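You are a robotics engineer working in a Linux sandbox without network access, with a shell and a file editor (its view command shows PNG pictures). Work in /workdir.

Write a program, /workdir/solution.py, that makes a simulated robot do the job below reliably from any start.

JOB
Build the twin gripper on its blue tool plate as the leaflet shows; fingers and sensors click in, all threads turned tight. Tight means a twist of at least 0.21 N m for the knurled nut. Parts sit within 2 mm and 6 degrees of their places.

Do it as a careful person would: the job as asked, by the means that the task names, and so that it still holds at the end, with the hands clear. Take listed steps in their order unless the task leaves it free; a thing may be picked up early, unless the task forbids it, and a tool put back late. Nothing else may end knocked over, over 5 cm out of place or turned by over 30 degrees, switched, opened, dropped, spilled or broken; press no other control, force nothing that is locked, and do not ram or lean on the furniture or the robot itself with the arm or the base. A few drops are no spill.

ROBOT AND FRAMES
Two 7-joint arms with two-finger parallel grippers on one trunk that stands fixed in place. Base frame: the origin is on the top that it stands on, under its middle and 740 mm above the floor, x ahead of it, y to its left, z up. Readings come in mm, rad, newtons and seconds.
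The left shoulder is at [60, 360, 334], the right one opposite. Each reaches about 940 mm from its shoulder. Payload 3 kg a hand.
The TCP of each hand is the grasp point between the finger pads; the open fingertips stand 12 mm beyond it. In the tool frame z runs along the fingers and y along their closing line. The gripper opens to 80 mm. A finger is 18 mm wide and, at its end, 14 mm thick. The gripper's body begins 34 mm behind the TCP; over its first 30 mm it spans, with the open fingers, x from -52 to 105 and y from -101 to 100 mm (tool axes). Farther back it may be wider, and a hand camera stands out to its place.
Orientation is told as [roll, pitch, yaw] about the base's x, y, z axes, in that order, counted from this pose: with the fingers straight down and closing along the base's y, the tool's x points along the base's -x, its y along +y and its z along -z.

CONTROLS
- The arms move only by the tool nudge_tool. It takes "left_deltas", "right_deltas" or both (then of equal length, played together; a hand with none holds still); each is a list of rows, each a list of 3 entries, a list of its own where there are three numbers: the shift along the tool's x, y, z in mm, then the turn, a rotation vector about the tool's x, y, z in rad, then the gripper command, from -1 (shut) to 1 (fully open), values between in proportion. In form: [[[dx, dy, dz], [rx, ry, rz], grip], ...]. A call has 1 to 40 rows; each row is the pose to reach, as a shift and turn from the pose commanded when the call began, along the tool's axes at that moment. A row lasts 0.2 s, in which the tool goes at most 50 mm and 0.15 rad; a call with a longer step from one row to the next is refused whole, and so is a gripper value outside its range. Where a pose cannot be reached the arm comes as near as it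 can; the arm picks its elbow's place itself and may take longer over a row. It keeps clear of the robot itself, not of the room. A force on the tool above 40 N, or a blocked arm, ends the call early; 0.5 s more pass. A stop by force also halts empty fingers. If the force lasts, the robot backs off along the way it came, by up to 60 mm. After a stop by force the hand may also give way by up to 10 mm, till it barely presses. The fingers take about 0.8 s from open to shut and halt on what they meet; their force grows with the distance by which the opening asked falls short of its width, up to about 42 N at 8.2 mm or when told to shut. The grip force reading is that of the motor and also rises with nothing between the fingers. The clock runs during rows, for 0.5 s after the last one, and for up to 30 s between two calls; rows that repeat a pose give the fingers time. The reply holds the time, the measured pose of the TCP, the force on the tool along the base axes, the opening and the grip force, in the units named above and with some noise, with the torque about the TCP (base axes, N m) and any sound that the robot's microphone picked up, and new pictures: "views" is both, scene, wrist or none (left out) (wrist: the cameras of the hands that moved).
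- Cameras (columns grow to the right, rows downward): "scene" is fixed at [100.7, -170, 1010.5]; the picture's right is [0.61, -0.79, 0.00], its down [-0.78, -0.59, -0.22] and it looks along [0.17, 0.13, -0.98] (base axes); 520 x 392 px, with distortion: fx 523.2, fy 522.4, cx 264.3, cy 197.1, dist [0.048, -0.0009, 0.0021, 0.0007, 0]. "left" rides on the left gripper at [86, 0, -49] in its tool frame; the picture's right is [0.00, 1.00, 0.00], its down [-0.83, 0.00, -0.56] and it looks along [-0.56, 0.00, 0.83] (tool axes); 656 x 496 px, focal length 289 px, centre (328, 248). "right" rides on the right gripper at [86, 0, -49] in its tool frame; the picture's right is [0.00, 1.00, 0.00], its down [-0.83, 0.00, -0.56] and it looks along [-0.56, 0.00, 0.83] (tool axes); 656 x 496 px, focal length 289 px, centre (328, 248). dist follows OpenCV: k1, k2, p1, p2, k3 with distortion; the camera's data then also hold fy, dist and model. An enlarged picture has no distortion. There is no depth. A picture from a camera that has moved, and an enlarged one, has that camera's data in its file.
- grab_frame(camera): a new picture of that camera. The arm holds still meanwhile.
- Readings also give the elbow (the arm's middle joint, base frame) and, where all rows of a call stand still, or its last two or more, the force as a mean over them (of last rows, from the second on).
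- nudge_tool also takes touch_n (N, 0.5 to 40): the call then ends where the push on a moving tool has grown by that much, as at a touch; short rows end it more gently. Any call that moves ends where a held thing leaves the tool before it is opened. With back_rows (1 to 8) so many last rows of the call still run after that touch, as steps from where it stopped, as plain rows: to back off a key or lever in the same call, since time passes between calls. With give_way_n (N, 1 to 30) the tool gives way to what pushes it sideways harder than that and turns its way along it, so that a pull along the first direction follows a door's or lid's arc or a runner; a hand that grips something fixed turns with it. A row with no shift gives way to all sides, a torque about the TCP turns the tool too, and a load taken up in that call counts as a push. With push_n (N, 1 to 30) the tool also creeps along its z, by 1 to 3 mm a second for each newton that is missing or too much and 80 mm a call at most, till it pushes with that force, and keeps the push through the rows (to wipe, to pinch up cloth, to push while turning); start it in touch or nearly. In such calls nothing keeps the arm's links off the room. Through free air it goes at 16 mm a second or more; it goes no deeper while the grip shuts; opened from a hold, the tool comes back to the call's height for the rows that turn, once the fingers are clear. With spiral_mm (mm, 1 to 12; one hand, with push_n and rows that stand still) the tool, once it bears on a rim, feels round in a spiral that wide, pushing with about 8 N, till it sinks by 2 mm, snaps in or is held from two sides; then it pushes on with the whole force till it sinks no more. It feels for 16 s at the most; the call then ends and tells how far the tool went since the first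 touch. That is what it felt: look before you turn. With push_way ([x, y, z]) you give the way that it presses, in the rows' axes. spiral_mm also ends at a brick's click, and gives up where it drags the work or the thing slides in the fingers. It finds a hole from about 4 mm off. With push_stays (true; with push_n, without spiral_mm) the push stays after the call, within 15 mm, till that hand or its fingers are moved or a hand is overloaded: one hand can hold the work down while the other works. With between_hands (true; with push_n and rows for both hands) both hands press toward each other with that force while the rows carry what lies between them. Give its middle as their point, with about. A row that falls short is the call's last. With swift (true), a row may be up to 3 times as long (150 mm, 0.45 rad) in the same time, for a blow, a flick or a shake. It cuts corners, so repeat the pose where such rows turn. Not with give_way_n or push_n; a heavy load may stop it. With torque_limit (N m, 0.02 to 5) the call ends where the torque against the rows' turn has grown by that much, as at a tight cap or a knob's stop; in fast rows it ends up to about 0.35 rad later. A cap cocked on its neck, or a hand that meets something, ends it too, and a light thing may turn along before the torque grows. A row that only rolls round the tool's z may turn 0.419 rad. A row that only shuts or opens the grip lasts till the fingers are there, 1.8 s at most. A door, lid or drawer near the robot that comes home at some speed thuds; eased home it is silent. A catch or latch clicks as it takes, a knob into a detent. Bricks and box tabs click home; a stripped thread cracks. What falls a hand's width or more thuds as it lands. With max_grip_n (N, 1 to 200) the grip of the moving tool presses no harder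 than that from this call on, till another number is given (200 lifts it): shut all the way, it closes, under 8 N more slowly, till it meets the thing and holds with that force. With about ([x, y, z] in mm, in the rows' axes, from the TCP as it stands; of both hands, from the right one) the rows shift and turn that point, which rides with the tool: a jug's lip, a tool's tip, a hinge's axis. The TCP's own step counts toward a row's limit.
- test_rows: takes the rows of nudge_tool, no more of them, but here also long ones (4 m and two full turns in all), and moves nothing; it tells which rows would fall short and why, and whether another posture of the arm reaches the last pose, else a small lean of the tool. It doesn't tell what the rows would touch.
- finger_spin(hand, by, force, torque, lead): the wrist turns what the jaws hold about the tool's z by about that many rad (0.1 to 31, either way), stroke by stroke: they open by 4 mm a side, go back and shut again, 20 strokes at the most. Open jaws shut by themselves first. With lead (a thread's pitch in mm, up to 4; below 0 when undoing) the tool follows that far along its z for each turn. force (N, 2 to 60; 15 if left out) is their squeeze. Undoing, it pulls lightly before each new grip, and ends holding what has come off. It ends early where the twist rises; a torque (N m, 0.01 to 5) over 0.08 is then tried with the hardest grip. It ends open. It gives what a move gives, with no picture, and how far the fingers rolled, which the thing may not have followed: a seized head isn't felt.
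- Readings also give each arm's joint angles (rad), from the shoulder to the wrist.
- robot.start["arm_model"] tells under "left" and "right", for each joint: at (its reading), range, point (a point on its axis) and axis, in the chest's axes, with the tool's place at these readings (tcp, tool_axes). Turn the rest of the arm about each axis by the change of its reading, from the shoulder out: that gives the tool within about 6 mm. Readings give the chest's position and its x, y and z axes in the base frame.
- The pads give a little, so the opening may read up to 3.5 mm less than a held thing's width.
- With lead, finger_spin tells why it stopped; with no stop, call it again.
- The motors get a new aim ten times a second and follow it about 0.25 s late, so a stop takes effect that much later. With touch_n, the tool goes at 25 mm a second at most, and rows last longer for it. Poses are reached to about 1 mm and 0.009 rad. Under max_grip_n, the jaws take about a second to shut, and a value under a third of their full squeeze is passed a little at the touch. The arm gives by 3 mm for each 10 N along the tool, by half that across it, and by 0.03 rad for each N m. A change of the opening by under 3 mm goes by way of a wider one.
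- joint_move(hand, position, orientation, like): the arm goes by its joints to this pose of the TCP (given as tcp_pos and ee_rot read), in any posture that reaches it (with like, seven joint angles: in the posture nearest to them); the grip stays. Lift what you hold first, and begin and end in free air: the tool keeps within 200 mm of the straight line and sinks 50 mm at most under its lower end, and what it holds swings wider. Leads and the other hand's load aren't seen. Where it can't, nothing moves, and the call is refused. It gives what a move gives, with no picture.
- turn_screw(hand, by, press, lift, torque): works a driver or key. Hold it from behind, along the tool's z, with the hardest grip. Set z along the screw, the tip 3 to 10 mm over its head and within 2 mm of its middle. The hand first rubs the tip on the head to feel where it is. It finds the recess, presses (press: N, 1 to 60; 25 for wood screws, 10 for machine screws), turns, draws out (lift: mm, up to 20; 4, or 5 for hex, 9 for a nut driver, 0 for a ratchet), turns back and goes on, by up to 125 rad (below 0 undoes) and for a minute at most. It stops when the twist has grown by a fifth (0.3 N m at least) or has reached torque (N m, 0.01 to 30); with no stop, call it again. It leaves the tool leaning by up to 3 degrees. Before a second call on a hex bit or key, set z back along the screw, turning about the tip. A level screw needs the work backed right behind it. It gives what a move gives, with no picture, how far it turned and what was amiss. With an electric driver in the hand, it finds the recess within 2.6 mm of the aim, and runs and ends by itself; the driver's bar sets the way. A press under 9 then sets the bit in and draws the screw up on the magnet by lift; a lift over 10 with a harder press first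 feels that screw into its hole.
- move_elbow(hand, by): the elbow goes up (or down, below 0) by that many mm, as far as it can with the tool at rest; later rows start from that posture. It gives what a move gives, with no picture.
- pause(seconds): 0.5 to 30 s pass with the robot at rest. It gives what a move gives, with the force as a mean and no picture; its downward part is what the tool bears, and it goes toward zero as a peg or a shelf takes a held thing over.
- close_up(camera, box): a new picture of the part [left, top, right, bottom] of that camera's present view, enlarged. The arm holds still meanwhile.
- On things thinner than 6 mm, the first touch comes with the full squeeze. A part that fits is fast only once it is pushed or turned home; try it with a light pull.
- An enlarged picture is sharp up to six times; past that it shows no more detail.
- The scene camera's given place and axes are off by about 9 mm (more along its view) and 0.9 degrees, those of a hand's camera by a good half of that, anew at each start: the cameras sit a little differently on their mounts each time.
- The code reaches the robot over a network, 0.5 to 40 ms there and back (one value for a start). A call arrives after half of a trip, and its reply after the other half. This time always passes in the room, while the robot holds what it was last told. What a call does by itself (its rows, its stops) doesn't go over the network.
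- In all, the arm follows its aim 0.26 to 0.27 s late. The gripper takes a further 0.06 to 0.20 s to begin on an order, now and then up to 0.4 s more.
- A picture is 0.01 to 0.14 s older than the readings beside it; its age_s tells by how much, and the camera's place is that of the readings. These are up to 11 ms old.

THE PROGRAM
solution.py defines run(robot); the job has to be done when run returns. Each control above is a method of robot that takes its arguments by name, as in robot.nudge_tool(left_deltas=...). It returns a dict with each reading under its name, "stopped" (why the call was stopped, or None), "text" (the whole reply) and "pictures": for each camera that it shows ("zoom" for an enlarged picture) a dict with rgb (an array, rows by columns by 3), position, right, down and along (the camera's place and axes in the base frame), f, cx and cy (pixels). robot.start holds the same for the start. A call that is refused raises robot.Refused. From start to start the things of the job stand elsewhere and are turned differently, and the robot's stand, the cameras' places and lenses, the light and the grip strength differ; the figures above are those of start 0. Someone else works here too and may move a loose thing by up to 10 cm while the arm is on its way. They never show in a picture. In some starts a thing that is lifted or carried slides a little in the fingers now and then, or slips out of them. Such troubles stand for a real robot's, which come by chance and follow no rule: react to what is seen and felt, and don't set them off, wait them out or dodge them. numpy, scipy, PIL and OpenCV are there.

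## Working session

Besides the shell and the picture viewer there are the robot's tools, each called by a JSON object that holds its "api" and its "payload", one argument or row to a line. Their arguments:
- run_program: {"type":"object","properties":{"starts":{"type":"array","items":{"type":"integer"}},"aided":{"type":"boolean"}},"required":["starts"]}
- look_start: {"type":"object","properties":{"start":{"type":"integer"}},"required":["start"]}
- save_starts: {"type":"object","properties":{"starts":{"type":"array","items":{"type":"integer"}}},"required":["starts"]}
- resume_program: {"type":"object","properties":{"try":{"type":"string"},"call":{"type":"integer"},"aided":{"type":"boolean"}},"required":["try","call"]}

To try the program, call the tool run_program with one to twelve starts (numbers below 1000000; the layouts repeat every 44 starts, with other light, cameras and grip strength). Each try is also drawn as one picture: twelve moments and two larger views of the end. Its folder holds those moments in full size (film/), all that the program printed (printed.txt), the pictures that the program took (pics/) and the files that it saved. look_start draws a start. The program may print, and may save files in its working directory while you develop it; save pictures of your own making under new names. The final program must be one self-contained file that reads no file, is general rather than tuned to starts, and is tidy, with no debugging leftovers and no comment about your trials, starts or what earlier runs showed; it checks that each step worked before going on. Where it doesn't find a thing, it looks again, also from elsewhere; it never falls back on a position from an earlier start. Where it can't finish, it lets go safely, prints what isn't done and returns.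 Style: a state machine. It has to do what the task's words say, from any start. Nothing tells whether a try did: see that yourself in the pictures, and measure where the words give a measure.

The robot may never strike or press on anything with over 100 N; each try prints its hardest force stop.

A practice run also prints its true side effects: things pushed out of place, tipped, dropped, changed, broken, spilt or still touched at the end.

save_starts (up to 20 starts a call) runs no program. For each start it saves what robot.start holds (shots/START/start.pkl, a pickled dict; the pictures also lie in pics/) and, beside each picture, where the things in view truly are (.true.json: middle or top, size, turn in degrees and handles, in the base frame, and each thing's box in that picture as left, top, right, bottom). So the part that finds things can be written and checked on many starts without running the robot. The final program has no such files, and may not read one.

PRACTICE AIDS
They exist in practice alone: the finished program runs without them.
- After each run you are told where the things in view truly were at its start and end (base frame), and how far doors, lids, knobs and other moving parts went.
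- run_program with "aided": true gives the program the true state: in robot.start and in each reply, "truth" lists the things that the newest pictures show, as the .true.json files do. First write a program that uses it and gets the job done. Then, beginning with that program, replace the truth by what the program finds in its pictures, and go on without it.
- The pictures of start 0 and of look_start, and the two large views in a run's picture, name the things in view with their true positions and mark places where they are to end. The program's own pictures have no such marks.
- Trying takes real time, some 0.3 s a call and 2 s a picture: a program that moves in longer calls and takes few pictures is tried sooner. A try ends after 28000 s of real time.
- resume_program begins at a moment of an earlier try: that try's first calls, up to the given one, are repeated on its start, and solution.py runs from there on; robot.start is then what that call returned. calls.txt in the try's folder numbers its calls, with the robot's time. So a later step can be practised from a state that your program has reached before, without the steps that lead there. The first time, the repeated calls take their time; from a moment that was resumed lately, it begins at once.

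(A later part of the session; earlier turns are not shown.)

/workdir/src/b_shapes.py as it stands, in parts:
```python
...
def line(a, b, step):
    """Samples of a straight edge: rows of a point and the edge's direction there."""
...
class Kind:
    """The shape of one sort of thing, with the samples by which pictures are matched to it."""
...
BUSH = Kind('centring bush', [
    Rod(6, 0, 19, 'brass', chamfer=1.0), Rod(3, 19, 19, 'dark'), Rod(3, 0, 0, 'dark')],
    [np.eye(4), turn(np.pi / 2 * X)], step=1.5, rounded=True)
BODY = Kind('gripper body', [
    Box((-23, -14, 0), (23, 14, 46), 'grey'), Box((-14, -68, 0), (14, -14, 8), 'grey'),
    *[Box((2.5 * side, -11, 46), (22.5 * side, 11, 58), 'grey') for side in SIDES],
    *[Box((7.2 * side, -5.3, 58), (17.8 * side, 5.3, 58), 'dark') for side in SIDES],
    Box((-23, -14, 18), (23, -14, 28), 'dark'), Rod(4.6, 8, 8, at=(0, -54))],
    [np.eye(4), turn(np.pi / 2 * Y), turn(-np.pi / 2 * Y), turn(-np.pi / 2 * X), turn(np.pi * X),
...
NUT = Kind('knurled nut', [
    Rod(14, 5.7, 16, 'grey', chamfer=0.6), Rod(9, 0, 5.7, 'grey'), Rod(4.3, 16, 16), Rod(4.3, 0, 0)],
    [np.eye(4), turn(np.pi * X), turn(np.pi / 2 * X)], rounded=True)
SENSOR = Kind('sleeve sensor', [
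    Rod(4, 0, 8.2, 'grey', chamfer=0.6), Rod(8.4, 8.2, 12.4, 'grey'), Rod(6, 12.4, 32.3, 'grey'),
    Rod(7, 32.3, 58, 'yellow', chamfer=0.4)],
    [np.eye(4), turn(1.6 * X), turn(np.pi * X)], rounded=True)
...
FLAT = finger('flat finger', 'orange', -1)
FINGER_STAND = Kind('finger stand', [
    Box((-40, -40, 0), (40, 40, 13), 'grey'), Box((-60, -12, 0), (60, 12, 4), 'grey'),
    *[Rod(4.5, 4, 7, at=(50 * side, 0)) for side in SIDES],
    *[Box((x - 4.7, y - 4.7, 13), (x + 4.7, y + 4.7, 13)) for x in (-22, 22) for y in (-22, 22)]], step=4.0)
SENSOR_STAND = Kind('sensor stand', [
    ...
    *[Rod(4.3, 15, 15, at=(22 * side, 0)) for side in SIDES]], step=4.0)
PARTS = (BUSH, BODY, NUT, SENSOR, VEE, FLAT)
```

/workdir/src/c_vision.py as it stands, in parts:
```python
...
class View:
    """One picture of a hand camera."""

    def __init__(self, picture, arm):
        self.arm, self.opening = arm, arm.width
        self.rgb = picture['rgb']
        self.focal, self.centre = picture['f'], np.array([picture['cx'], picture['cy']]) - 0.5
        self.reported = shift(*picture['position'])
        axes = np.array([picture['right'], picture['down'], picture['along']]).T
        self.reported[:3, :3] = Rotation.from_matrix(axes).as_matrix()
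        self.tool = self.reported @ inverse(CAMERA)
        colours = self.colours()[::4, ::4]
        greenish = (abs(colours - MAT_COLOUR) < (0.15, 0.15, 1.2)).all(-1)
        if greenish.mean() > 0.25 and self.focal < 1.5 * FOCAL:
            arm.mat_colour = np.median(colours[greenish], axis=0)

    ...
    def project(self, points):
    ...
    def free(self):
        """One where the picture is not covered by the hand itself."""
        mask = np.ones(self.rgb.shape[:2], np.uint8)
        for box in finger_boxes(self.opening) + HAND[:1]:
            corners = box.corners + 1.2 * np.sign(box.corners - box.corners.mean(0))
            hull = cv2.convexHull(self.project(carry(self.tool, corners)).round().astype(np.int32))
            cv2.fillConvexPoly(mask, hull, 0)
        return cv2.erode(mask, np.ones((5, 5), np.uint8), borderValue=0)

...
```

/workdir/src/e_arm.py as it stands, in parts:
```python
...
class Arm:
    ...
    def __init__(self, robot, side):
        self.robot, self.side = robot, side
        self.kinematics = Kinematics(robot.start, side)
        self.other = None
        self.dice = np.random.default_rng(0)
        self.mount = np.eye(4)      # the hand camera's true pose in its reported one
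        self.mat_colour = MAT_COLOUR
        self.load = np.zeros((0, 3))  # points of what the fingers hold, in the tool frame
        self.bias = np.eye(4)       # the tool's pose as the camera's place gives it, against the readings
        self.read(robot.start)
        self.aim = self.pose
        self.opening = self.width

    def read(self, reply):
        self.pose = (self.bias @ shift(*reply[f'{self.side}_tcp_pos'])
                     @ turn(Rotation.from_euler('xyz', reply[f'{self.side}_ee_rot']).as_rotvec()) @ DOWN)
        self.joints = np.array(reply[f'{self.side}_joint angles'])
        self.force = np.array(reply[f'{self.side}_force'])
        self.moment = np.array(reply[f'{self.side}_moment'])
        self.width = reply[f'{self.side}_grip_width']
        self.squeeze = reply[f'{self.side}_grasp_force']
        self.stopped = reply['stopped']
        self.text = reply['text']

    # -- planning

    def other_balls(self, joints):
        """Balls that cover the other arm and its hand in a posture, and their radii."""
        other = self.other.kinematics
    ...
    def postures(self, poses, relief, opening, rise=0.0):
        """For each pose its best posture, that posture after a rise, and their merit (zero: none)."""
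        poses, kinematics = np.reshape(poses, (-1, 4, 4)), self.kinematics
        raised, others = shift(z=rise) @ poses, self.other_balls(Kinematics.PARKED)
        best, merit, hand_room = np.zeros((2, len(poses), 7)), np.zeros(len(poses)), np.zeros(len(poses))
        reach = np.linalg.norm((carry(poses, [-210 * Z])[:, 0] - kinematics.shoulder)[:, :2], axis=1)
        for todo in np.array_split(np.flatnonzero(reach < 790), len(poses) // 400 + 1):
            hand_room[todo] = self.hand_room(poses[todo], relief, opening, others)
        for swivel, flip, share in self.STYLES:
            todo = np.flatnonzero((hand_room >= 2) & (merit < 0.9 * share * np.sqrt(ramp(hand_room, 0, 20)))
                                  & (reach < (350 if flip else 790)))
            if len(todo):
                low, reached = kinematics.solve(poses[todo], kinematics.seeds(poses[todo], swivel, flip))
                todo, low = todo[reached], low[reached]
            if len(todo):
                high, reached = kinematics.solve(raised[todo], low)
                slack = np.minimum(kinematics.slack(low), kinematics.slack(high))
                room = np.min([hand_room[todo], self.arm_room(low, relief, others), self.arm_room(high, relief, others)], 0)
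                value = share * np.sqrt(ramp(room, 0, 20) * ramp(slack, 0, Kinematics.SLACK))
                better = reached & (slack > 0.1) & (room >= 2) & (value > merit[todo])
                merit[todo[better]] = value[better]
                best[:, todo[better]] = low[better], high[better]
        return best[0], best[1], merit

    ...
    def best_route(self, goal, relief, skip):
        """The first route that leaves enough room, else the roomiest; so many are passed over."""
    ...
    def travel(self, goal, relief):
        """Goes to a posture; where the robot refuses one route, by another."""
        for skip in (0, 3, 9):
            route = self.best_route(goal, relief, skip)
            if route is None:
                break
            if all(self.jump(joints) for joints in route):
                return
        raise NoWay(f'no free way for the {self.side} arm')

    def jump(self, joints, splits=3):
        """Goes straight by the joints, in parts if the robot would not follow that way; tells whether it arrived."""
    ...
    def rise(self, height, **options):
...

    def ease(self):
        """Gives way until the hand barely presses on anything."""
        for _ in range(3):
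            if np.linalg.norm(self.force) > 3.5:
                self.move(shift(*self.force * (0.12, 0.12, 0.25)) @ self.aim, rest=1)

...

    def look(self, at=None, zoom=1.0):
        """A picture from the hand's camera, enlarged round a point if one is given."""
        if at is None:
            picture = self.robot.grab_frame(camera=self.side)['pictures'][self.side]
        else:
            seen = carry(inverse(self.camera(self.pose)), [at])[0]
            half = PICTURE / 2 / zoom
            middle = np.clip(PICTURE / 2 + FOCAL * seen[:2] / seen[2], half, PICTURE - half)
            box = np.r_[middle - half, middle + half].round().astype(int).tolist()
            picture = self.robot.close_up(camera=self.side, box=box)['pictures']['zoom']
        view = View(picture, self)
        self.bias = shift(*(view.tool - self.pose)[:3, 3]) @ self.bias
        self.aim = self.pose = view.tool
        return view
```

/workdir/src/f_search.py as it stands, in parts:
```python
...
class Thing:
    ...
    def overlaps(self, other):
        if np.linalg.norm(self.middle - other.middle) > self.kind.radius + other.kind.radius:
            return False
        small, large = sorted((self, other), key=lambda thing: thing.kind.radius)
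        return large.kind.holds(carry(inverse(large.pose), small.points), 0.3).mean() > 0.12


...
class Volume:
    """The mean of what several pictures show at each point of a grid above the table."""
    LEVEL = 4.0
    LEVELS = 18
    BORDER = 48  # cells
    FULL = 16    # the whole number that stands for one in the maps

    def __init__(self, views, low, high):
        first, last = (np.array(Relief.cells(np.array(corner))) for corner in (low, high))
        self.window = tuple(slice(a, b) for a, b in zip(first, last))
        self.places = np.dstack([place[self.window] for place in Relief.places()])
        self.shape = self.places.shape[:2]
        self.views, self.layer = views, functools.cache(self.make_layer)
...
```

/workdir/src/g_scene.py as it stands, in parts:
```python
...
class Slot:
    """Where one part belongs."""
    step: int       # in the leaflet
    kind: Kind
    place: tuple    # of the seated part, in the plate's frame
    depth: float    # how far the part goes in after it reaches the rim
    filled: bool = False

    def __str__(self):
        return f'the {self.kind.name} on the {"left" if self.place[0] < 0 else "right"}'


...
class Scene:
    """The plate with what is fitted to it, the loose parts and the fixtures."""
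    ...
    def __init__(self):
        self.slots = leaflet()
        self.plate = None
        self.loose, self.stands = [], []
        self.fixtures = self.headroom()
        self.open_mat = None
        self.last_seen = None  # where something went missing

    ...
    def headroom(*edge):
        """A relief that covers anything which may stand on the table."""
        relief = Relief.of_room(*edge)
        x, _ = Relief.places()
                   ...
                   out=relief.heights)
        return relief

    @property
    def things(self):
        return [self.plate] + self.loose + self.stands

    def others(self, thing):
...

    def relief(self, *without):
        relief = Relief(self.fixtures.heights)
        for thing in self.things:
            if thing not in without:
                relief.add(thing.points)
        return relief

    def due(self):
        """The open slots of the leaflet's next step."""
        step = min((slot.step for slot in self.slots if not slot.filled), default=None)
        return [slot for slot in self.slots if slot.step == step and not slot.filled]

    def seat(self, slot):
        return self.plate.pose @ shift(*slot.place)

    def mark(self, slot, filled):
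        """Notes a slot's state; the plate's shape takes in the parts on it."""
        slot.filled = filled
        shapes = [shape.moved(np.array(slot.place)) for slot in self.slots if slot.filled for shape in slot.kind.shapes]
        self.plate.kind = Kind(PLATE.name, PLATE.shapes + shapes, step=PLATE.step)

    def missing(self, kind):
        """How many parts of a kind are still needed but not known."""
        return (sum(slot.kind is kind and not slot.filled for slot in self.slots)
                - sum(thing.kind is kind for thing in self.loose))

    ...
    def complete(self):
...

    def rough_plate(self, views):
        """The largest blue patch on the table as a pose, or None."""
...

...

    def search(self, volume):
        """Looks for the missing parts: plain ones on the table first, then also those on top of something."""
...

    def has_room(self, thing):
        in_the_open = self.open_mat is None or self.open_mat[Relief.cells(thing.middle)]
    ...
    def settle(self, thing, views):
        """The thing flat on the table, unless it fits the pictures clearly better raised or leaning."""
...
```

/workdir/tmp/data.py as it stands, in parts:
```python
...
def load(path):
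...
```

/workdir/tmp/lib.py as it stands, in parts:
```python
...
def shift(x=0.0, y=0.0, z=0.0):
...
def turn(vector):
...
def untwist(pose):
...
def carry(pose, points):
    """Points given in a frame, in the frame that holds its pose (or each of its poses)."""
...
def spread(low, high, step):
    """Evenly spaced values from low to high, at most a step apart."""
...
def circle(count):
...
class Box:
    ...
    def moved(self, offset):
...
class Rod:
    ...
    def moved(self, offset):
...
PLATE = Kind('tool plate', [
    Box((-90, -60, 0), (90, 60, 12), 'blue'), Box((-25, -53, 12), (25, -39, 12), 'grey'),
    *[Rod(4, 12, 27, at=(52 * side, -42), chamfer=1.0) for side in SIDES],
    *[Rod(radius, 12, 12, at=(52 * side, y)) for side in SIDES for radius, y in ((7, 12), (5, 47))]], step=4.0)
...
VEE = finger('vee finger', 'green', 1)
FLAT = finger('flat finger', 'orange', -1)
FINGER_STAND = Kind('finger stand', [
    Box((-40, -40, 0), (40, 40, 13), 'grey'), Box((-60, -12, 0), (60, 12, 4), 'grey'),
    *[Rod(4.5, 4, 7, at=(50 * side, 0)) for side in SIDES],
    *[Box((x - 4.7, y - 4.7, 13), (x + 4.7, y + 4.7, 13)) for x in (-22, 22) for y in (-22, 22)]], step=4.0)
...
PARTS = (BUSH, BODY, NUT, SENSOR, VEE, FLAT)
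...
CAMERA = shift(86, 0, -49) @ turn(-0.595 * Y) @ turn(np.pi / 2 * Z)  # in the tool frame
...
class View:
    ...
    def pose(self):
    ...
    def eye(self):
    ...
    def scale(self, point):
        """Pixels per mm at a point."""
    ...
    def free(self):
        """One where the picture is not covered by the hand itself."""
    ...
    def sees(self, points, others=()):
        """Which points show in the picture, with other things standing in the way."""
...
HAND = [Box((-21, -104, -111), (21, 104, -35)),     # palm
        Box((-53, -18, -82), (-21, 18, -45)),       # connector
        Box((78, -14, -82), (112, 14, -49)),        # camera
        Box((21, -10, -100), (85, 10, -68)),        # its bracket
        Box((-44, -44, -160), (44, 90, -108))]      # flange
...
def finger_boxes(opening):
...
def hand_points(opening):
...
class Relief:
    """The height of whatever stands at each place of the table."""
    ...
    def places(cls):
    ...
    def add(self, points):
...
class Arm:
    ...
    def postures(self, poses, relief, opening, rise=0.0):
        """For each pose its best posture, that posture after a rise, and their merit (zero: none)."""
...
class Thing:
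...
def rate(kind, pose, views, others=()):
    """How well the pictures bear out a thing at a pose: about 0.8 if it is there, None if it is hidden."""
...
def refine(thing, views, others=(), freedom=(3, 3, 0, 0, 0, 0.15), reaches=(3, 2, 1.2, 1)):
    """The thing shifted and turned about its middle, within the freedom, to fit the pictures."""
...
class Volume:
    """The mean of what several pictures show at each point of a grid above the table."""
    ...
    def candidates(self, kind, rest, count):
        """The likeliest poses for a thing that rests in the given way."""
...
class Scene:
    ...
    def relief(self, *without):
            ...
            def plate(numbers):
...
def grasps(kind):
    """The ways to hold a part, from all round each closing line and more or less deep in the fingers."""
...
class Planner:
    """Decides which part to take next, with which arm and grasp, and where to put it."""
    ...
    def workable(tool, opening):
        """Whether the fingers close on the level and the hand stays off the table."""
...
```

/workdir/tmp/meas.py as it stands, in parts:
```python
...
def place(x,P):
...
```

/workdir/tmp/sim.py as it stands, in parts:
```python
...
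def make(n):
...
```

{"api": "run_program", "payload": {
  "starts": [11,22,29,35,36],
  "aided": true
}}

```text
start 11: the program ran to its end; ended at 52 s after 35 calls; force stops 0; side effects: none; picture: runs/021_start11/film.png
truly, at the start (base frame, mm): tool plate middle [350.0, -43.0, 14.0], turned -91.0 degrees; centring bush middle [304.0, 271.0, 10.0], turned -17.0 degrees; gripper body middle [340.0, 177.0, 29.0], turned 13.0 degrees; centring bush middle [251.0, -180.0, 10.0], turned 102.0 degrees; gripper body middle [474.0, 260.0, 29.0], turned 124.0 degrees; knurled nut middle [164.0, 282.0, 8.0], turned 172.0 degrees; vee finger middle [387.0, -205.0, 27.0], turned 131.0 degrees; flat finger middle [518.0, -341.0, 27.0], turned -24.0 degrees; sleeve sensor middle [143.0, -102.0, 29.0], turned -134.0 degrees; knurled nut middle [252.0, 178.0, 8.0], turned 139.0 degrees; vee finger middle [209.0, -6.0, 27.0], turned 117.0 degrees; flat finger middle [447.0, -160.0, 27.0], turned -87.0 degrees; sleeve sensor middle [159.0, -181.0, 29.0], turned 128.0 degrees; leaflet middle [603.0, -74.0, 133.0], turned -88.0 degrees; copper sleeve middle [337.0, 385.0, 39.0], turned 90.0 degrees; aluminium sleeve middle [293.0, 385.0, 39.0], turned 90.0 degrees
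truly, at the end (base frame, mm): tool plate middle [350.0, -43.0, 14.0], turned -91.0 degrees; centring bush middle [304.0, 271.0, 10.0], turned -17.0 degrees; gripper body middle [340.0, 177.0, 29.0], turned 13.0 degrees; centring bush middle [251.0, -180.0, 10.0], turned 102.0 degrees; gripper body middle [474.0, 260.0, 29.0], turned 124.0 degrees; knurled nut middle [164.0, 282.0, 8.0], turned 172.0 degrees; vee finger middle [365.0, -181.0, 8.0], turned 131.0 degrees; flat finger middle [488.0, -328.0, 8.0], turned 156.0 degrees; sleeve sensor middle [143.0, -102.0, 29.0], turned -134.0 degrees; knurled nut middle [252.0, 178.0, 8.0], turned 139.0 degrees; vee finger middle [209.0, -6.0, 27.0], turned 117.0 degrees; flat finger middle [447.0, -160.0, 27.0], turned -87.0 degrees; sleeve sensor middle [159.0, -181.0, 29.0], turned 128.0 degrees; leaflet middle [603.0, -74.0, 133.0], turned -88.0 degrees; guide bridge middle [440.0, 630.0, 19.0], turned -90.0 degrees
w8 l0 v3 - | w8 l65 v0 - | w16 l0 v3 !

start 22: the program ran to its end; ended at 53 s after 35 calls; force stops 0; side effects: none; picture: runs/021_start22/film.png
truly, at the start (base frame, mm): tool plate middle [313.0, 81.0, 14.0], turned 85.0 degrees; centring bush middle [387.0, 236.0, 10.0], turned -53.0 degrees; gripper body middle [486.0, 187.0, 29.0], turned 82.0 degrees; centring bush middle [340.0, 231.0, 10.0], turned -175.0 degrees; knurled nut middle [416.0, -132.0, 8.0], turned -46.0 degrees; vee finger middle [264.0, -40.0, 27.0], turned -48.0 degrees; flat finger middle [311.0, -110.0, 27.0], turned 29.0 degrees; sleeve sensor middle [411.0, -328.0, 29.0], turned -21.0 degrees; knurled nut middle [422.0, -46.0, 8.0], turned -79.0 degrees; vee finger middle [371.0, -193.0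, 27.0], turned -82.0 degrees; flat finger middle [312.0, -55.0, 27.0], turned -36.0 degrees; leaflet middle [608.0, -91.0, 133.0], turned -91.0 degrees; copper sleeve middle [337.0, 385.0, 39.0], turned 90.0 degrees; aluminium sleeve middle [337.0, 425.0, 39.0], turned 90.0 degrees; aluminium sleeve middle [293.0, 385.0, 39.0], turned 90.0 degrees; copper sleeve middle [293.0, 425.0, 39.0], turned 90.0 degrees
truly, at the end (base frame, mm): tool plate middle [313.0, 81.0, 14.0], turned 85.0 degrees; centring bush middle [387.0, 236.0, 10.0], turned -53.0 degrees; gripper body middle [486.0, 187.0, 29.0], turned 82.0 degrees; centring bush middle [340.0, 231.0, 10.0], turned -175.0 degrees; knurled nut middle [416.0, -132.0, 8.0], turned -46.0 degrees; vee finger middle [285.0, -64.0, 8.0], turned 132.0 degrees; flat finger middle [311.0, -110.0, 27.0], turned 29.0 degrees; sleeve sensor middle [411.0, -328.0, 29.0], turned -21.0 degrees; knurled nut middle [422.0, -46.0, 8.0], turned -79.0 degrees; vee finger middle [371.0, -193.0, 27.0], turned -82.0 degrees; flat finger middle [284.0, -33.0, 8.0], turned 144.0 degrees; sleeve sensor middle [121.0, -177.0, 29.0], turned -16.0 degrees; leaflet middle [608.0, -91.0, 133.0], turned -91.0 degrees; aluminium sleeve middle [293.0, 385.0, 39.0], turned 90.0 degrees; copper sleeve middle [337.0, 385.0, 39.0], turned 90.0 degrees
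w16 l0 v3 - | w16 l65 v0 ! | w8 l0 v0 -

start 29: the program ran to its end; ended at 126 s after 90 calls; force stops 0; side effects: none; picture: runs/021_start29/film.png
truly, at the start (base frame, mm): tool plate middle [253.0, -4.0, 14.0], turned -175.0 degrees; centring bush middle [435.0, 111.0, 10.0], turned -100.0 degrees; gripper body middle [155.0, 170.0, 29.0], turned -60.0 degrees; centring bush middle [204.0, -161.0, 10.0], turned -174.0 degrees; gripper body middle [451.0, -90.0, 29.0], turned -7.0 degrees; knurled nut middle [296.0, 134.0, 8.0], turned -38.0 degrees; vee finger middle [377.0, -195.0, 27.0], turned 155.0 degrees; flat finger middle [392.0, -112.0, 27.0], turned 38.0 degrees; sleeve sensor middle [457.0, -205.0, 29.0], turned -124.0 degrees; knurled nut middle [452.0, 27.0, 8.0], turned 138.0 degrees; vee finger middle [328.0, -141.0, 27.0], turned -91.0 degrees; flat finger middle [469.0, -327.0, 27.0], turned -69.0 degrees; sleeve sensor middle [271.0, -147.0, 29.0], turned -102.0 degrees; leaflet middle [624.0, -60.0, 133.0], turned -90.0 degrees
truly, at the end (base frame, mm): tool plate middle [253.0, -4.0, 14.0], turned -175.0 degrees; centring bush middle [435.0, 111.0, 10.0], turned -100.0 degrees; gripper body middle [155.0, 170.0, 29.0], turned -60.0 degrees; centring bush middle [204.0, -161.0, 10.0], turned -174.0 degrees; gripper body middle [473.0, -41.0, 29.0], turned -17.0 degrees; knurled nut middle [296.0, 134.0, 8.0], turned -38.0 degrees; vee finger middle [347.0, -182.0, 8.0], turned -24.0 degrees; flat finger middle [366.0, -130.0, 8.0], turned -142.0 degrees; sleeve sensor middle [457.0, -205.0, 29.0], turned -124.0 degrees; knurled nut middle [452.0, 27.0, 8.0], turned 138.0 degrees; vee finger middle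 [328.0, -141.0, 27.0], turned -91.0 degrees; flat finger middle [457.0, -297.0, 8.0], turned -69.0 degrees; sleeve sensor middle [271.0, -147.0, 29.0], turned -102.0 degrees; leaflet middle [624.0, -60.0, 133.0], turned -90.0 degrees; guide bridge middle [440.0, 630.0, 19.0], turned -90.0 degrees
w8 l65 v0 +++++- | w16 l0 v3 +- | w8 l65 v3 -

start 35: the program ran to its end; ended at 141 s after 110 calls; force stops 0; side effects: none; picture: runs/021_start35/film.png
truly, at the start (base frame, mm): tool plate middle [385.0, -86.0, 14.0], turned -173.0 degrees; gripper body middle [282.0, 87.0, 29.0], turned 142.0 degrees; centring bush middle [318.0, 283.0, 10.0], turned -104.0 degrees; gripper body middle [448.0, 246.0, 29.0], turned -116.0 degrees; knurled nut middle [205.0, 98.0, 8.0], turned 16.0 degrees; vee finger middle [225.0, -160.0, 27.0], turned 5.0 degrees; flat finger middle [480.0, -190.0, 27.0], turned 66.0 degrees; sleeve sensor middle [132.0, -169.0, 29.0], turned -134.0 degrees; knurled nut middle [455.0, 74.0, 8.0], turned 61.0 degrees; vee finger middle [319.0, -187.0, 27.0], turned 52.0 degrees; flat finger middle [211.0, -106.0, 27.0], turned 146.0 degrees; sleeve sensor middle [226.0, -332.0, 29.0], turned -46.0 degrees; leaflet middle [622.0, -150.0, 133.0], turned -90.0 degrees; copper sleeve middle [337.0, 385.0, 39.0], turned 90.0 degrees
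truly, at the end (base frame, mm): tool plate middle [385.0, -86.0, 14.0], turned -173.0 degrees; centring bush middle [220.0, -57.0, 10.0], turned -117.0 degrees; gripper body middle [282.0, 87.0, 29.0], turned 142.0 degrees; gripper body middle [448.0, 246.0, 29.0], turned -116.0 degrees; vee finger middle [260.0, -157.0, 8.0], turned -174.0 degrees; flat finger middle [480.0, -190.0, 27.0], turned 66.0 degrees; sleeve sensor middle [132.0, -169.0, 29.0], turned -134.0 degrees; knurled nut middle [455.0, 74.0, 8.0], turned 61.0 degrees; vee finger middle [352.0, -180.0, 8.0], turned 22.0 degrees; flat finger middle [211.0, -105.0, 27.0], turned 146.0 degrees; sleeve sensor middle [226.0, -332.0, 29.0], turned -46.0 degrees; leaflet middle [622.0, -150.0, 133.0], turned -90.0 degrees
w8 l0 v0 +- | w16 l0 v0 +- | w8 l0 v3 ++++++++

start 36: the program ran to its end; ended at 3 s after 2 calls; force stops 0; side effects: none; picture: runs/021_start36/film.png
truly, at the start (base frame, mm): tool plate middle [369.0, -74.0, 14.0], turned -178.0 degrees; centring bush middle [216.0, -38.0, 10.0], turned -55.0 degrees; gripper body middle [345.0, 97.0, 29.0], turned 136.0 degrees; centring bush middle [289.0, 23.0, 10.0], turned 71.0 degrees; gripper body middle [139.0, 146.0, 29.0], turned -158.0 degrees; knurled nut middle [139.0, -51.0, 8.0], turned 109.0 degrees; vee finger middle [420.0, -184.0, 27.0], turned 108.0 degrees; flat finger middle [163.0, -94.0, 27.0], turned 78.0 degrees; sleeve sensor middle [95.0, -104.0, 29.0], turned -97.0 degrees; knurled nut middle [321.0, 177.0, 8.0], turned -154.0 degrees; vee finger middle [203.0, -148.0, 27.0], turned -79.0 degrees; flat finger middle [242.0, -305.0, 27.0], turned 81.0 degrees; sleeve sensor middle [260.0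, -420.0, 29.0], turned -40.0 degrees; leaflet middle [573.0, -57.0, 133.0], turned -90.0 degrees
truly, at the end (base frame, mm): tool plate middle [369.0, -74.0, 14.0], turned -178.0 degrees; centring bush middle [216.0, -38.0, 10.0], turned -55.0 degrees; gripper body middle [345.0, 97.0, 29.0], turned 136.0 degrees; centring bush middle [289.0, 23.0, 10.0], turned 71.0 degrees; gripper body middle [139.0, 146.0, 29.0], turned -158.0 degrees; knurled nut middle [139.0, -51.0, 8.0], turned 109.0 degrees; vee finger middle [420.0, -184.0, 27.0], turned 108.0 degrees; flat finger middle [163.0, -94.0, 27.0], turned 78.0 degrees; sleeve sensor middle [95.0, -104.0, 29.0], turned -97.0 degrees; knurled nut middle [321.0, 177.0, 8.0], turned -154.0 degrees; vee finger middle [203.0, -148.0, 27.0], turned -79.0 degrees; flat finger middle [242.0, -305.0, 27.0], turned 81.0 degrees; sleeve sensor middle [260.0, -420.0, 29.0], turned -40.0 degrees; leaflet middle [573.0, -57.0, 133.0], turned -90.0 degrees
```

```bash
cd /workdir
cd tmp && cat > st.py <<'E'
from sim import *
for n in sys.argv[1:]:
    arms,S=make(n); P=Planner(S,arms)
    st=[(t.kind.name[:6],untwist(t.pose)[[0,1,5]].round(1)) for t in S.stands]
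    S.loose=[t for t in S.loose if t.kind in (VEE,FLAT)]
    out=[]
    for stand in S.stands:
        if stand.kind is not FINGER_STAND: continue
        R=S.relief(); kind=VEE; best={}
        seats=np.array([stand.pose@shift(x,y,4)@turn(a*Z) for x in (-22,22) for y in (-22,22) for a in circle(4)])
        for g in grasps(kind):
            if g.width>30 or 0.01<g.lean<0.85 or g.lean>1.4: continue
            if g.lean>0.1 and not any(P.workable(r@g.pose,g.width+8) for r in kind.rests[1:5]): continue
            for a in arms:
                m=a.postures(seats@g.pose,R,g.width+8,35)[2].max()*g.merit
                cam=(g.pose@CAMERA)[2,3]>g.pose[2,3]+30
                k=(a.side[0],g.width,'U' if g.lean<.1 else 'B' if cam else 'C')
                if m>best.get(k,(0,))[0]: best[k]=(m,np.degrees(g.lean))
        out.append(','.join(f'{k[0]}{k[1]}{k[2]}{v[1]:.0f}:{v[0]*100:.0f}' for k,v in sorted(best.items())))
    print(n,st,untwist(S.plate.pose)[[0,1,5]].round(1),'\n     ',' | '.join(out),flush=True)
E
(timeout 550 python st.py 0 12 13 16 19 2 > o1.txt &  timeout 550 python st.py 21 3 30 38 4 40 > o2.txt; wait); cat o1.txt o2.txt
```

```text
0 [('finger', array([ 294.4, -243.9,    3.1])), ('sensor', array([ 314.6, -334.1,   -0. ]))] [328.9 -78.4  -1.5] 
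      l8B68:27,l8U0:60,l16U0:91,r8B68:27,r8U0:22,r16B75:13,r16U0:35
12 [('finger', array([ 294.1, -244.6,    0. ])), ('sensor', array([ 314.6, -334.8,   -3.1]))] [346.4 -25.    1.8] 
      l8B68:19,l8U0:60,l16U0:91,r8B68:24,r8U0:22,r16B75:7,r16U0:36
13 [('finger', array([ 293.4, -343.8,    0. ])), ('sensor', array([ 313.7, -433.9,   -0. ]))] [ 136.8 -181.2   -2.6] 
      l8U0:51,l16U0:82,r8B68:37,r8U0:23,r16B75:17,r16U0:57
16 [('finger', array([ 293.9, -244.7,    3.1])), ('sensor', array([ 314.1, -335. ,    3.1]))] [ 301.6 -119.2    2.9] 
      l8B68:21,l8U0:60,l16U0:91,r8B68:24,r8U0:22,r16B75:9,r16U0:36
19 [('finger', array([ 294.2, -645.9,   -0. ])), ('sensor', array([ 314.6, -736.2,    0. ]))] [ 362.3 -502.9    1.5] 
      r8B68:21,r8U0:60,r16B75:10,r16U0:91
2 [('finger', array([ 294.6, -245.1,    3.1])), ('sensor', array([ 314.6, -335.4,   -0. ]))] [381.2 -72.7   0. ] 
      l8B68:19,l8U0:60,l16U0:91,r8B68:21,r8U0:22,r16B75:9,r16U0:36
21 [('finger', array([ 245.2, -295.4,   -3.1])), ('sensor', array([ 265.5, -385.8,    0. ]))] [251.9 -93.8  -1.6] 
      l8B68:21,l8U0:54,l16B75:8,l16U0:82,r8B68:31,r8U0:23,r16B75:15,r16U0:57
3 [('finger', array([ 294.2, -345.6,   -0. ])), ('sensor', array([ 314.5, -436. ,   -0. ]))] [ 201.5 -199.4    1.7] 
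      l8U0:50,l16U0:82,r8B68:35,r8U0:23,r16B75:17,r16U0:56
30 [('finger', array([ 245.4, -245.1,   -3.1])), ('sensor', array([ 266. , -335.2,    0. ]))] [212.1 -41.2   2.1] 
      l8B60:16,l8U0:60,l16B75:8,l16U0:91,r8B68:35,r8U0:23,r16B75:13,r16U0:57
38 [('finger', array([ 243.4, -245. ,    3.1])), ('sensor', array([ 264.2, -335.2,    0. ]))] [237.9 -34.1   0.2] 
      l8B68:21,l8U0:60,l16B75:11,l16U0:91,r8B68:37,r8U0:23,r16B75:17,r16U0:57
4 [('finger', array([ 293.6, -444.7,    3.1])), ('sensor', array([ 314.3, -534.8,    0. ]))] [ 264.7 -221.4   -2. ] 
      l8B60:10,r8B68:21,r8U0:23,r16B75:8,r16U0:42
40 [('finger', array([ 294.5, -445.9,   -0. ])), ('sensor', array([ 315.2, -536.1,   -0. ]))] [ 313.3 -234.8   -1.3] 
      l8B60:11,r8B68:21,r8U0:23,r16B75:9,r16U0:42
```

View /workdir/start0/pics/000_scene.png

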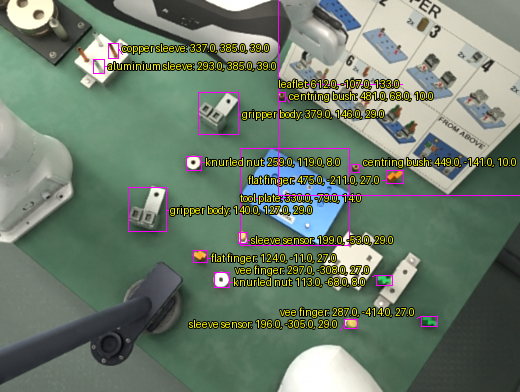

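```bash
cd /workdir
awk '/== insert/{c++} c>=3' runs/016_start6/log.txt | grep -v "^== \(choose\|approach\|grip\|deliver\)" | cut -c1-175 | awk 'NR<=62 || /snap/'; grep -h "seated knurled" runs/016_start{0,8,12}/log.txt | awk '{printf "%s/%s/%s ", $5,$6,$8}' | cut -c1-1500
```

```text
== insert call 108 t=197 real=367
      hold [-0.1 -0.1 -0.   0.  -0.2  0. ] s=0.74 true-est [ 0.4  0.1 -0.1] h [16.]
      plate d [0.5 1.1] -0.1 r=0.91
   mv#109  part-place [ 0.1  0.1 14.7] F [ 0.4 -0.6  0. ] Mz0.03 w26.6 sq29 
      hold [-0.5 -0.2 -0.   0.  -0.2  0. ] s=0.61 true-est [0.3 0.3 0.2] h [17.]
      plate d [ 0.3 -0. ] -0.1 r=0.91
   mv#111  part-place [ 0.7  0.6 10.7] F [ 0.3  0.3 -0.9] Mz0.00 w26.6 sq29 
   mv#112 touch6 part-place [0.6 1.1 6.8] F [-0.4  1.1 -3.4] Mz-0.03 w26.6 sq29 row 4 (left): the force on the tool changed by as much as wa
== start_nut call 113 t=201 real=379
   mv#113 push_6 torqu0.1 part-place [0.7 0.6 6.6] F [-0.9  2.2  5. ] Mz0.00 w26.6 sq29 
   mv#114  part-place [0.7 0.6 6.6] F [ 0.8 -2.1  2.6] Mz-0.08 w26.6 sq29 
   mv#115  part-place [0.2 1.6 5.6] F [0.7 0.3 0.2] Mz-0.01 w34.7 sq0 
== screw call 116 t=205 real=389
      plate d [-1.7  0.2] -0.4 r=0.88
      seated knurled nut dz 6.80 r=0.84 true [26.0, 42.0] yaw -45.0
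   mv#117  tool [ 0.8  0.6 -0.2  0.2  0.   0.1] F [-0.6 -0.5 -0.5] Mz-0.04 w34.7 sq0 
   mv#118 push_5 torqu0.1 tool [ 0.4  0.5  1.7  0.   0.2 -0.1] F [-0.4  0.1  0.6] Mz0.01 w34.8 sq0 
== screw call 119 t=220 real=417
      plate d [ 0.8 -0.4] -0.0 r=0.91
      seated knurled nut dz 6.30 r=0.75 true [26.0, 42.0] yaw 74.0
   mv#120  tool [ 0.5  0.2  0.7 -0.   0.2  0. ] F [0.1 0.3 0.4] Mz-0.01 w34.8 sq0 
   mv#121 push_5 torqu0.1 tool [ 0.5  0.4  1.9  0.  -0.2  0.3] F [-0.1  0.1 -0.8] Mz0.00 w34.8 sq0 
== screw call 122 t=235 real=447
      plate d [-0.2 -0.2] -0.0 r=0.92
      seated knurled nut dz 5.47 r=0.71 true [25.0, 41.0] yaw -166.0
   mv#123  tool [-0.1  0.2 -0.2 -0.1  0.3  0.1] F [-1.2  0.2  0.6] Mz-0.01 w34.8 sq0 
   mv#124 push_5 torqu0.1 tool [-0.3 -0.1  2.3  0.1  0.2  0.1] F [-0.5  0.6 -0.7] Mz-0.01 w34.8 sq0 
== screw call 125 t=249 real=477
      plate d [ 0.  -0.3] 0.2 r=0.92
      seated knurled nut dz 4.75 r=0.74 true [24.0, 40.0] yaw -46.0
   mv#126  tool [ 0.  -0.2 -0.3 -0.4  0.1 -0. ] F [-0.2 -0.3 -0.4] Mz-0.01 w34.8 sq0 
   mv#127 push_5 torqu0.1 tool [ 0.7  0.3  1.4 -0.2  0.1 -0. ] F [-0.4 -0.3  0.1] Mz-0.01 w34.8 sq0 
== screw call 128 t=262 real=506
      plate d [ 0.5 -0.2] 0.0 r=0.92
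      seated knurled nut dz 3.75 r=0.79 true [23.0, 39.0] yaw 74.0
   mv#129  tool [-0.8 -0.2 -0.1 -0.2  0.1  0.2] F [-0.1 -0.6  0.6] Mz-0.03 w34.8 sq0 
   mv#130 push_5 torqu0.1 tool [-0.5 -0.1  1.7  0.1  0.   0.3] F [ 0.3 -0.3  0.2] Mz-0.02 w34.7 sq0 
== screw call 131 t=275 real=536
      plate d [-0.2  0.2] 0.1 r=0.93
      seated knurled nut dz 2.88 r=0.74 true [22.0, 38.0] yaw -166.0
   mv#132  tool [ 0.1 -0.  -0.  -0.3  0.3  0.2] F [ 0.1 -0.1 -0.3] Mz0.02 w34.7 sq0 
   mv#133 push_5 torqu0.1 tool [-0.1  0.1  1.1 -0.2  0.3 -0.3] F [ 0.  -0.3 -0.5] Mz0.01 w34.7 sq0 
== screw call 134 t=290 real=574
      plate d [ 0.  -0.4] -0.0 r=0.93
      seated knurled nut dz 2.23 r=0.78 true [21.0, 37.0] yaw -46.0
   mv#135  tool [ 0.2 -0.1  1.  -0.2  0.3  0.3] F [ 0.   1.4 -0.1] Mz0.01 w34.7 sq0 
   mv#136 push_5 torqu0.1 tool [ 0.5 -0.   1.9  0.1  0.   0.3] F [-0.5 -0.3  0.1] Mz0.01 w34.8 sq0 
== screw call 137 t=304 real=611
      plate d [0.  0.4] 0.0 r=0.92
      seated knurled nut dz 1.18 r=0.77 true [21.0, 37.0] yaw 74.0
   mv#138  tool [-0.6 -0.3  1.2 -0.4  0.3  0.3] F [0.1 0.3 1. ] Mz0.01 w34.8 sq0 
   mv#139 push_5 torqu0.1 tool [-0.8 -0.4  2.9 -0.1  0.3 31.5] F [-0.1 -2.  -0.2] Mz0.05 w27.0 sq12 row 24 (left): the torque grew by the amount asked; the comm
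== tighten call 140 t=313 real=637
   mv#140  tool [-0.7 -0.5  1.7 -0.1  0.3 31.5] F [-0.6  0.1  0.2] Mz0.00 w35.1 sq0 
      plate d [-0.5 -0.6] 0.9 r=0.87
      seated knurled nut dz 0.73 r=0.00 true [20.0, 36.0] yaw -78.0
   mv#142  tool [ 0.9  0.4  0.2 -0.1  0.1  0.1] F [ 0.3 -0.1 -0.4] Mz-0.05 w35.1 sq0 
   mv#143  tool [ 0.9  0.   0.3 -0.   0.1  0.1] F [ 0.  -0.7  0.3] Mz-0.04 w26.8 sq29 
   mv#144 push_15 tool [ 0.9  0.1  0.5 -0.1  0.2  0.3] F [-2.   4.3 14.8] Mz-0.05 w26.7 sq29 
   mv#145 torqu0.3 tool [ 0.8  0.4  0.8 -0.1  0.3  2.4] F [-2.8  5.2 14.1] Mz0.10 w26.7 sq28 
   mv#146 torqu0.3 tool [ 0.8  0.4  0.9 -0.   0.3  4.7] F [-2.2  4.5 11. ] Mz0.05 w26.7 sq30 
   mv#147 torqu0.3 tool [ 0.7  0.5  0.9 -0.   0.3  6.7] F [-3.2  3.2 12.7] Mz0.12 w26.7 sq29 
   mv#173 touch26 part-place [0.1 0.8 0.1] F [-1.   0.8  1.9] Mz-0.01 w13.6 sq29 row 24 (left): the force on the tool changed by as much as w heard: snap
   mv#190 touch26 part-place [-0.1  0.3  1.6] F [-0.8  1.   1.3] Mz0.00 w15.3 sq30 row 23 (left): the force on the tool changed by as much as w heard: snap
   mv#211  part-place [ 0.1 -1.3  0.2] F [ 0.7 -0.3 -0.9] Mz0.02 w22.8 sq0  heard: snap
6.79/r=0.87/[26.0, 6.00/r=0.76/[25.0, 5.03/r=0.72/[25.0, 4.31/r=0.70/[24.0, 3.48/r=0.78/[23.0, 2.82/r=0.75/[22.0, 1.74/r=0.76/[21.0, 0.79/r=0.77/[20.0, 0.00/r=0.00/[20.0, 1.78/r=0.36/[20.0, 1.92/r=0.00/[20.0, 6.48/r=0.82/[26.0, 5.80/r=0.59/[25.0, 4.83/r=0.63/[25.0, 3.85/r=0.59/[24.0, 3.15/r=0.63/[23.0, 2.05/r=0.63/[22.0, 1.45/r=0.62/[21.0, 0.53/r=0.60/[20.0, 0.00/r=0.00/[20.0, 0.15/r=0.79/[20.0, 0.22/r=0.84/[20.0, -0.08/r=0.81/[20.0, -0.05/r=0.82/[20.0, 0.12/r=0.80/[20.0, 0.24/r=0.83/[20.0, 0.07/r=0.80/[20.0, 0.09/r=0.80/[20.0, 0.07/r=0.80/[20.0, 0.08/r=0.80/[20.0, 0.08/r=0.81/[20.0, 0.01/r=0.80/[20.0, 0.08/r=0.84/[20.0,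 -0.02/r=0.82/[20.0, -0.10/r=0.84/[20.0, 6.38/r=0.83/[26.0, 5.39/r=0.74/[25.0, 4.38/r=0.71/[25.0, 3.57/r=0.78/[24.0, 2.73/r=0.76/[23.0, 1.89/r=0.78/[22.0, 1.09/r=0.75/[21.0, 0.03/r=0.75/[20.0, -0.28/r=0.77/[20.0, -0.62/r=0.86/[20.0, 
```

```bash
cd /workdir && cp -r src tmp/src_v1 && python - <<'E'
import re
def sub(path, old, new, count=1):
    s=open(path).read(); assert s.count(old)>=1, (path, old[:60]); open(path,'w').write(s.replace(old,new,count))

# shapes
p='src/b_shapes.py'
sub(p,"""FINGER_STAND = Kind(""","""HOLES = [(x, y) for x in (-22, 22) for y in (-22, 22)]  # of the finger stand
FINGER_STAND = Kind(""")
sub(p,"for x in (-22, 22) for y in (-22, 22)]], step=4.0)","for x, y in HOLES]], step=4.0)")
sub(p,"PARTS = (BUSH, BODY, NUT, SENSOR, VEE, FLAT)","PARTS = (BUSH, BODY, NUT, SENSOR, VEE, FLAT)\nFINGERS = (VEE, FLAT)\nCLICKING = (SENSOR, VEE, FLAT)")

# vision
p='src/c_vision.py'
sub(p,"""        mask = np.ones(self.rgb.shape[:2], np.uint8)
        for box in finger_boxes(self.opening) + HAND[:1]:
            corners = box.corners + 1.2 * np.sign(box.corners - box.corners.mean(0))
            hull = cv2.convexHull(self.project(carry(self.tool, corners)).round().astype(np.int32))
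            cv2.fillConvexPoly(mask, hull, 0)
""","""        mask = np.ones(self.rgb.shape[:2], np.uint8)
        for points in [box.corners for box in finger_boxes(self.opening) + HAND[:1]] + self.covered:
            points = carry(self.tool, points + 1.2 * np.sign(points - points.mean(0)))
            cv2.fillConvexPoly(mask, cv2.convexHull(self.project(points).round().astype(np.int32)), 0)
""")
sub(p,"""    def __init__(self, picture, arm):
        self.arm, self.opening = arm, arm.width
""","""    def __init__(self, picture, arm, past_load=False):
        self.arm, self.opening = arm, arm.width
        self.covered = [arm.load] if past_load and len(arm.load) else []
""")

# arm
p='src/e_arm.py'
sub(p,"""        self.read(robot.start)
""","""        self.shunned = []           # postures that led to trouble
        self.snaps = 0              # how many clicks the microphone has heard
        self.read(robot.start)
""")
sub(p,"""        self.text = reply['text']
""","""        self.text = reply['text']
        self.listen(reply)

    def listen(self, reply):
        self.snaps += any(line.startswith('heard') and 'snap' in line for line in reply['text'].splitlines())
""")
sub(p,"""                better = reached &""","""                value *= 0.3 ** sum(abs(high - posture).max(1) < 0.25 for posture in self.shunned)
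                better = reached &""")
sub(p,"""            route = self.best_route(goal, relief, skip)
            if route is None:
                break
            if all(self.jump(joints) for joints in route):
                return
        raise""","""            route = self.best_route(goal, relief, skip)
            if route and all(self.jump(joints) for joints in route):
                return
            if not route and not self.rise_above(200):
                break
        self.shunned.append(goal)
        raise""")
sub(p,"""    def ease(self):""","""    def rise_above(self, level):
        \"\"\"Rises till no point of the hand or its load is under the level; tells whether it had to.\"\"\"
        lack = level - carry(self.pose, np.vstack([hand_points(round(self.width)), self.load]))[:, 2].min()
        if lack > 5:
            self.rise(lack, step=20)
        return lack > 5

    def ease(self):""")
sub(p,"""    def look(self, at=None, zoom=1.0):
        \"\"\"A picture from the hand's camera, enlarged round a point if one is given.\"\"\"
        if at is None:
            picture = self.robot.grab_frame(camera=self.side)['pictures'][self.side]
""","""    def look(self, at=None, zoom=1.0, past_load=False):
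        \"\"\"A picture from the hand's camera, enlarged round a point if one is given.\"\"\"
        if at is None:
            reply = self.robot.grab_frame(camera=self.side)
""")
sub(p,"""            picture = self.robot.close_up(camera=self.side, box=box)['pictures']['zoom']
        view = View(picture, self)
""","""            reply = self.robot.close_up(camera=self.side, box=box)
        self.listen(reply)
        view = View(reply['pictures'][self.side if at is None else 'zoom'], self, past_load)
""")

# search
p='src/f_search.py'
sub(p,"small.points), 0.3).mean() > 0.12","small.points), 0.3).mean() > 0.2")
sub(p,"BORDER = 48","BORDER = 56")
E
python - <<'E'
import pickle
log=pickle.load(open('/workdir/runs/016_start6/log.pkl','rb'))
for n,(a,k,r,t) in enumerate(log):
    if isinstance(r,dict) and 'heard' in r.get('text',''): print(n,a,[l for l in r['text'].splitlines() if 'heard' in l])
print([ (a,list(r.keys()),r['text'][:200]) for a,k,r,t in log if a=='grab_frame'][3])
E
```

```text
173 nudge_tool ['heard: snap']
190 nudge_tool ['heard: snap']
211 nudge_tool ['heard: snap']
('grab_frame', ['stopped', 'text', 'taken', 'truth', 'pictures'], 'taken')
```

```bash
cd /workdir && cat > tmp/ed.py <<'E'
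def sub(path, old, new, count=1):
    s=open('/workdir/src/'+path).read(); assert s.count(old)>=1, (path, old[:70]); open('/workdir/src/'+path,'w').write(s.replace(old,new,count))
def between(path, start, end, new):
    s=open('/workdir/src/'+path).read(); a=s.index(start); b=s.index(end,a) if end else len(s); open('/workdir/src/'+path,'w').write(s[:a]+new+s[b:])
E
PYTHONPATH=tmp python - <<'E'
from ed import *
p='e_arm.py'
sub(p,"""        self.listen(reply)

    def listen(self, reply):
        self.snaps += any(line.startswith('heard') and 'snap' in line for line in reply['text'].splitlines())
""","""        self.snaps += any(line.startswith('heard') and 'snap' in line for line in self.text.splitlines())
""")
sub(p,"        self.listen(reply)\n","")

p='g_scene.py'
sub(p,"""    filled: bool = False
""","""    started: bool = False  # a part is in it, but not known to be home
    filled: bool = False
    twists: int = 0        # how often its nut has been turned hard
""")
sub(p,"        self.last_seen = None  # where something went missing","        self.doubt = None  # a place where things are not as expected")
sub(p,"        return [self.plate] + self.loose + self.stands","        return [self.plate] * bool(self.plate) + self.loose + self.stands")
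between(p,"    def relief(self, *without):","    def due(self):",'''    def relief(self, *without):
        relief = Relief(self.fixtures.heights)
        for thing in self.things:
            if thing not in without:
                relief.add(thing.points)
        for slot in self.slots:
            if slot.started and slot not in without:
                relief.add(carry(shift(z=slot.depth) @ self.seat(slot), slot.kind.points))
        return relief

    def cover(self, height=60):
        """The relief with all of the table taken as filled to a height, since things may have been moved."""
        return Relief(np.maximum(self.relief().heights, np.where(Relief.places()[0] > 40, height, Relief.NOTHING)))

''')
sub(p,"        slot.filled = filled\n","        slot.filled, slot.started = filled, False\n")
sub(p,"slot.kind is kind and not slot.filled for slot in self.slots)","slot.kind is kind and not (slot.filled or slot.started) for slot in self.slots)")
between(p,"    @property\n    def complete(self):","    def rough_plate","")
between(p,"    def search(self, volume):","    def has_room",'''    def at_seat(self, slot, views):
        """The part that may be in a slot, at the height at which it fits the pictures best."""
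        return max((refine(Thing(slot.kind, shift(z=height) @ self.seat(slot)), views, self.things,
                           (0.1, 0.1, 3, 0, 0, 0), (3, 2, 1, 0.7)) for height in spread(0, slot.depth, 4)),
                   key=lambda thing: thing.rating)

    def search(self, volume):
        """Looks for the missing parts: in their slots, plainly on the table, then also on top of something."""
        for slot in self.due():
            if self.missing(slot.kind) > 0 and not slot.started:
                slot.started = self.at_seat(slot, volume.views).rating > self.FOUND + 0.05
        found = []
        for heights, least in (((0,), self.PLAIN), ((6, 12), self.FOUND)):
            guesses = [guess for kind in PARTS if self.missing(kind) > 0 for height in heights
                       for rest in kind.rests for guess in volume.candidates(kind, shift(z=height) @ rest, 4)]
            found += [refine(guess, volume.views, self.things) for guess in guesses if self.has_room(guess)]
            for thing in sorted(found, key=lambda thing: -thing.rating):
                if thing.rating > least - 0.15 and self.missing(thing.kind) > 0 and self.has_room(thing):
                    thing = self.settle(thing, volume.views)
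                    if thing.rating > least and self.has_room(thing):
                        self.loose.append(thing)

    def track(self, views, focus=None, held=()):
        """Checks the things in view; fits the one in focus anew, and forgets those that are gone."""
        for thing in [thing for thing in self.things if thing is focus or thing not in self.stands]:
            others = self.others(thing) + list(held)
            corners, share = carry(thing.pose, thing.kind.coarse), 0.6 if thing in self.loose else 0.1
            near = [view for view in views if view.scale(thing.middle) > 0.7 and view.sees(corners, others).mean() > share]
            rating = rate(thing.kind, thing.pose, near, others) if near else None
            if rating is None or (thing is not focus and rating > self.FOUND):
                continue
            seen = refine(thing, near, others)
            if seen.rating < self.PLAIN:
                wider = refine(thing, near, others, (8, 8, 0, 0, 0, 0.2), (12, 8, 5, 3, 2, 1.2, 1))
                seen = wider if wider.rating > seen.rating + 0.03 else seen
            if seen.rating > self.FOUND:
                thing.pose, thing.rating = seen.pose, seen.rating
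            elif thing not in self.stands and (thing is focus or seen.rating < self.FOUND - 0.15):
                self.lose(thing)

    def lose(self, thing):
        self.doubt = thing.middle
        if thing is self.plate:
            self.plate.rating = 0.0
        elif thing in self.loose:
            self.loose.remove(thing)

    def find_plate(self, volume):
        """Looks for the plate after it has been moved."""
        found = [refine(Thing(guess.kind, pose), volume.views, (), (6, 6, 0, 0, 0, 0.08), (10, 6, 3, 2, 1.2, 1))
                 for guess in volume.candidates(self.plate.kind, np.eye(4), 3)
                 for pose in (guess.pose, guess.pose @ turn(np.pi * Z))]
        for seen in found:
            if seen.rating > max(self.FOUND, self.plate.rating):
                self.plate.pose, self.plate.rating = seen.pose, seen.rating

''')
E
cd tmp && cat > fp.py <<'E'
from data import *
arms,views,T=load('016_start8')
M=pickle.load(open('../runs/016_start8/mounts.pkl','rb'))
for s,m in M.items(): arms[s].mount=m
S=Scene(); S.plate=Thing(PLATE,shift(324,-49)@turn(np.radians(-100)*Z))
for sl in S.slots:
    if sl.place[0]<0 and sl.step<=4: S.mark(sl,True)
for lo,hi in ((630,636),(636,646),(646,656),(656,666)):
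    vs=[v for v in views if lo<=v.n<hi]; t0=time.time()
    S.plate.rating=0; S.find_plate(Volume(vs,*(S.AREA if lo>630 else (np.array([324,-49])-240,np.array([324,-49])+240))))
    print(untwist(S.plate.pose),S.plate.rating,time.time()-t0)
E
python fp.py
```

```text
[360.04 -46.99   0.    -0.    -0.    -1.9 ] 0.8664945852477811 1.392594575881958
[360.11 -47.34   0.    -0.    -0.    -1.9 ] 0.7484685169285874 3.343398332595825
[360.24 -47.51   0.    -0.    -0.    -1.9 ] 0.7746924869053148 3.690089464187622
[360.42 -47.51   0.    -0.    -0.    -1.9 ] 0.8563030175263456 4.021083116531372
```

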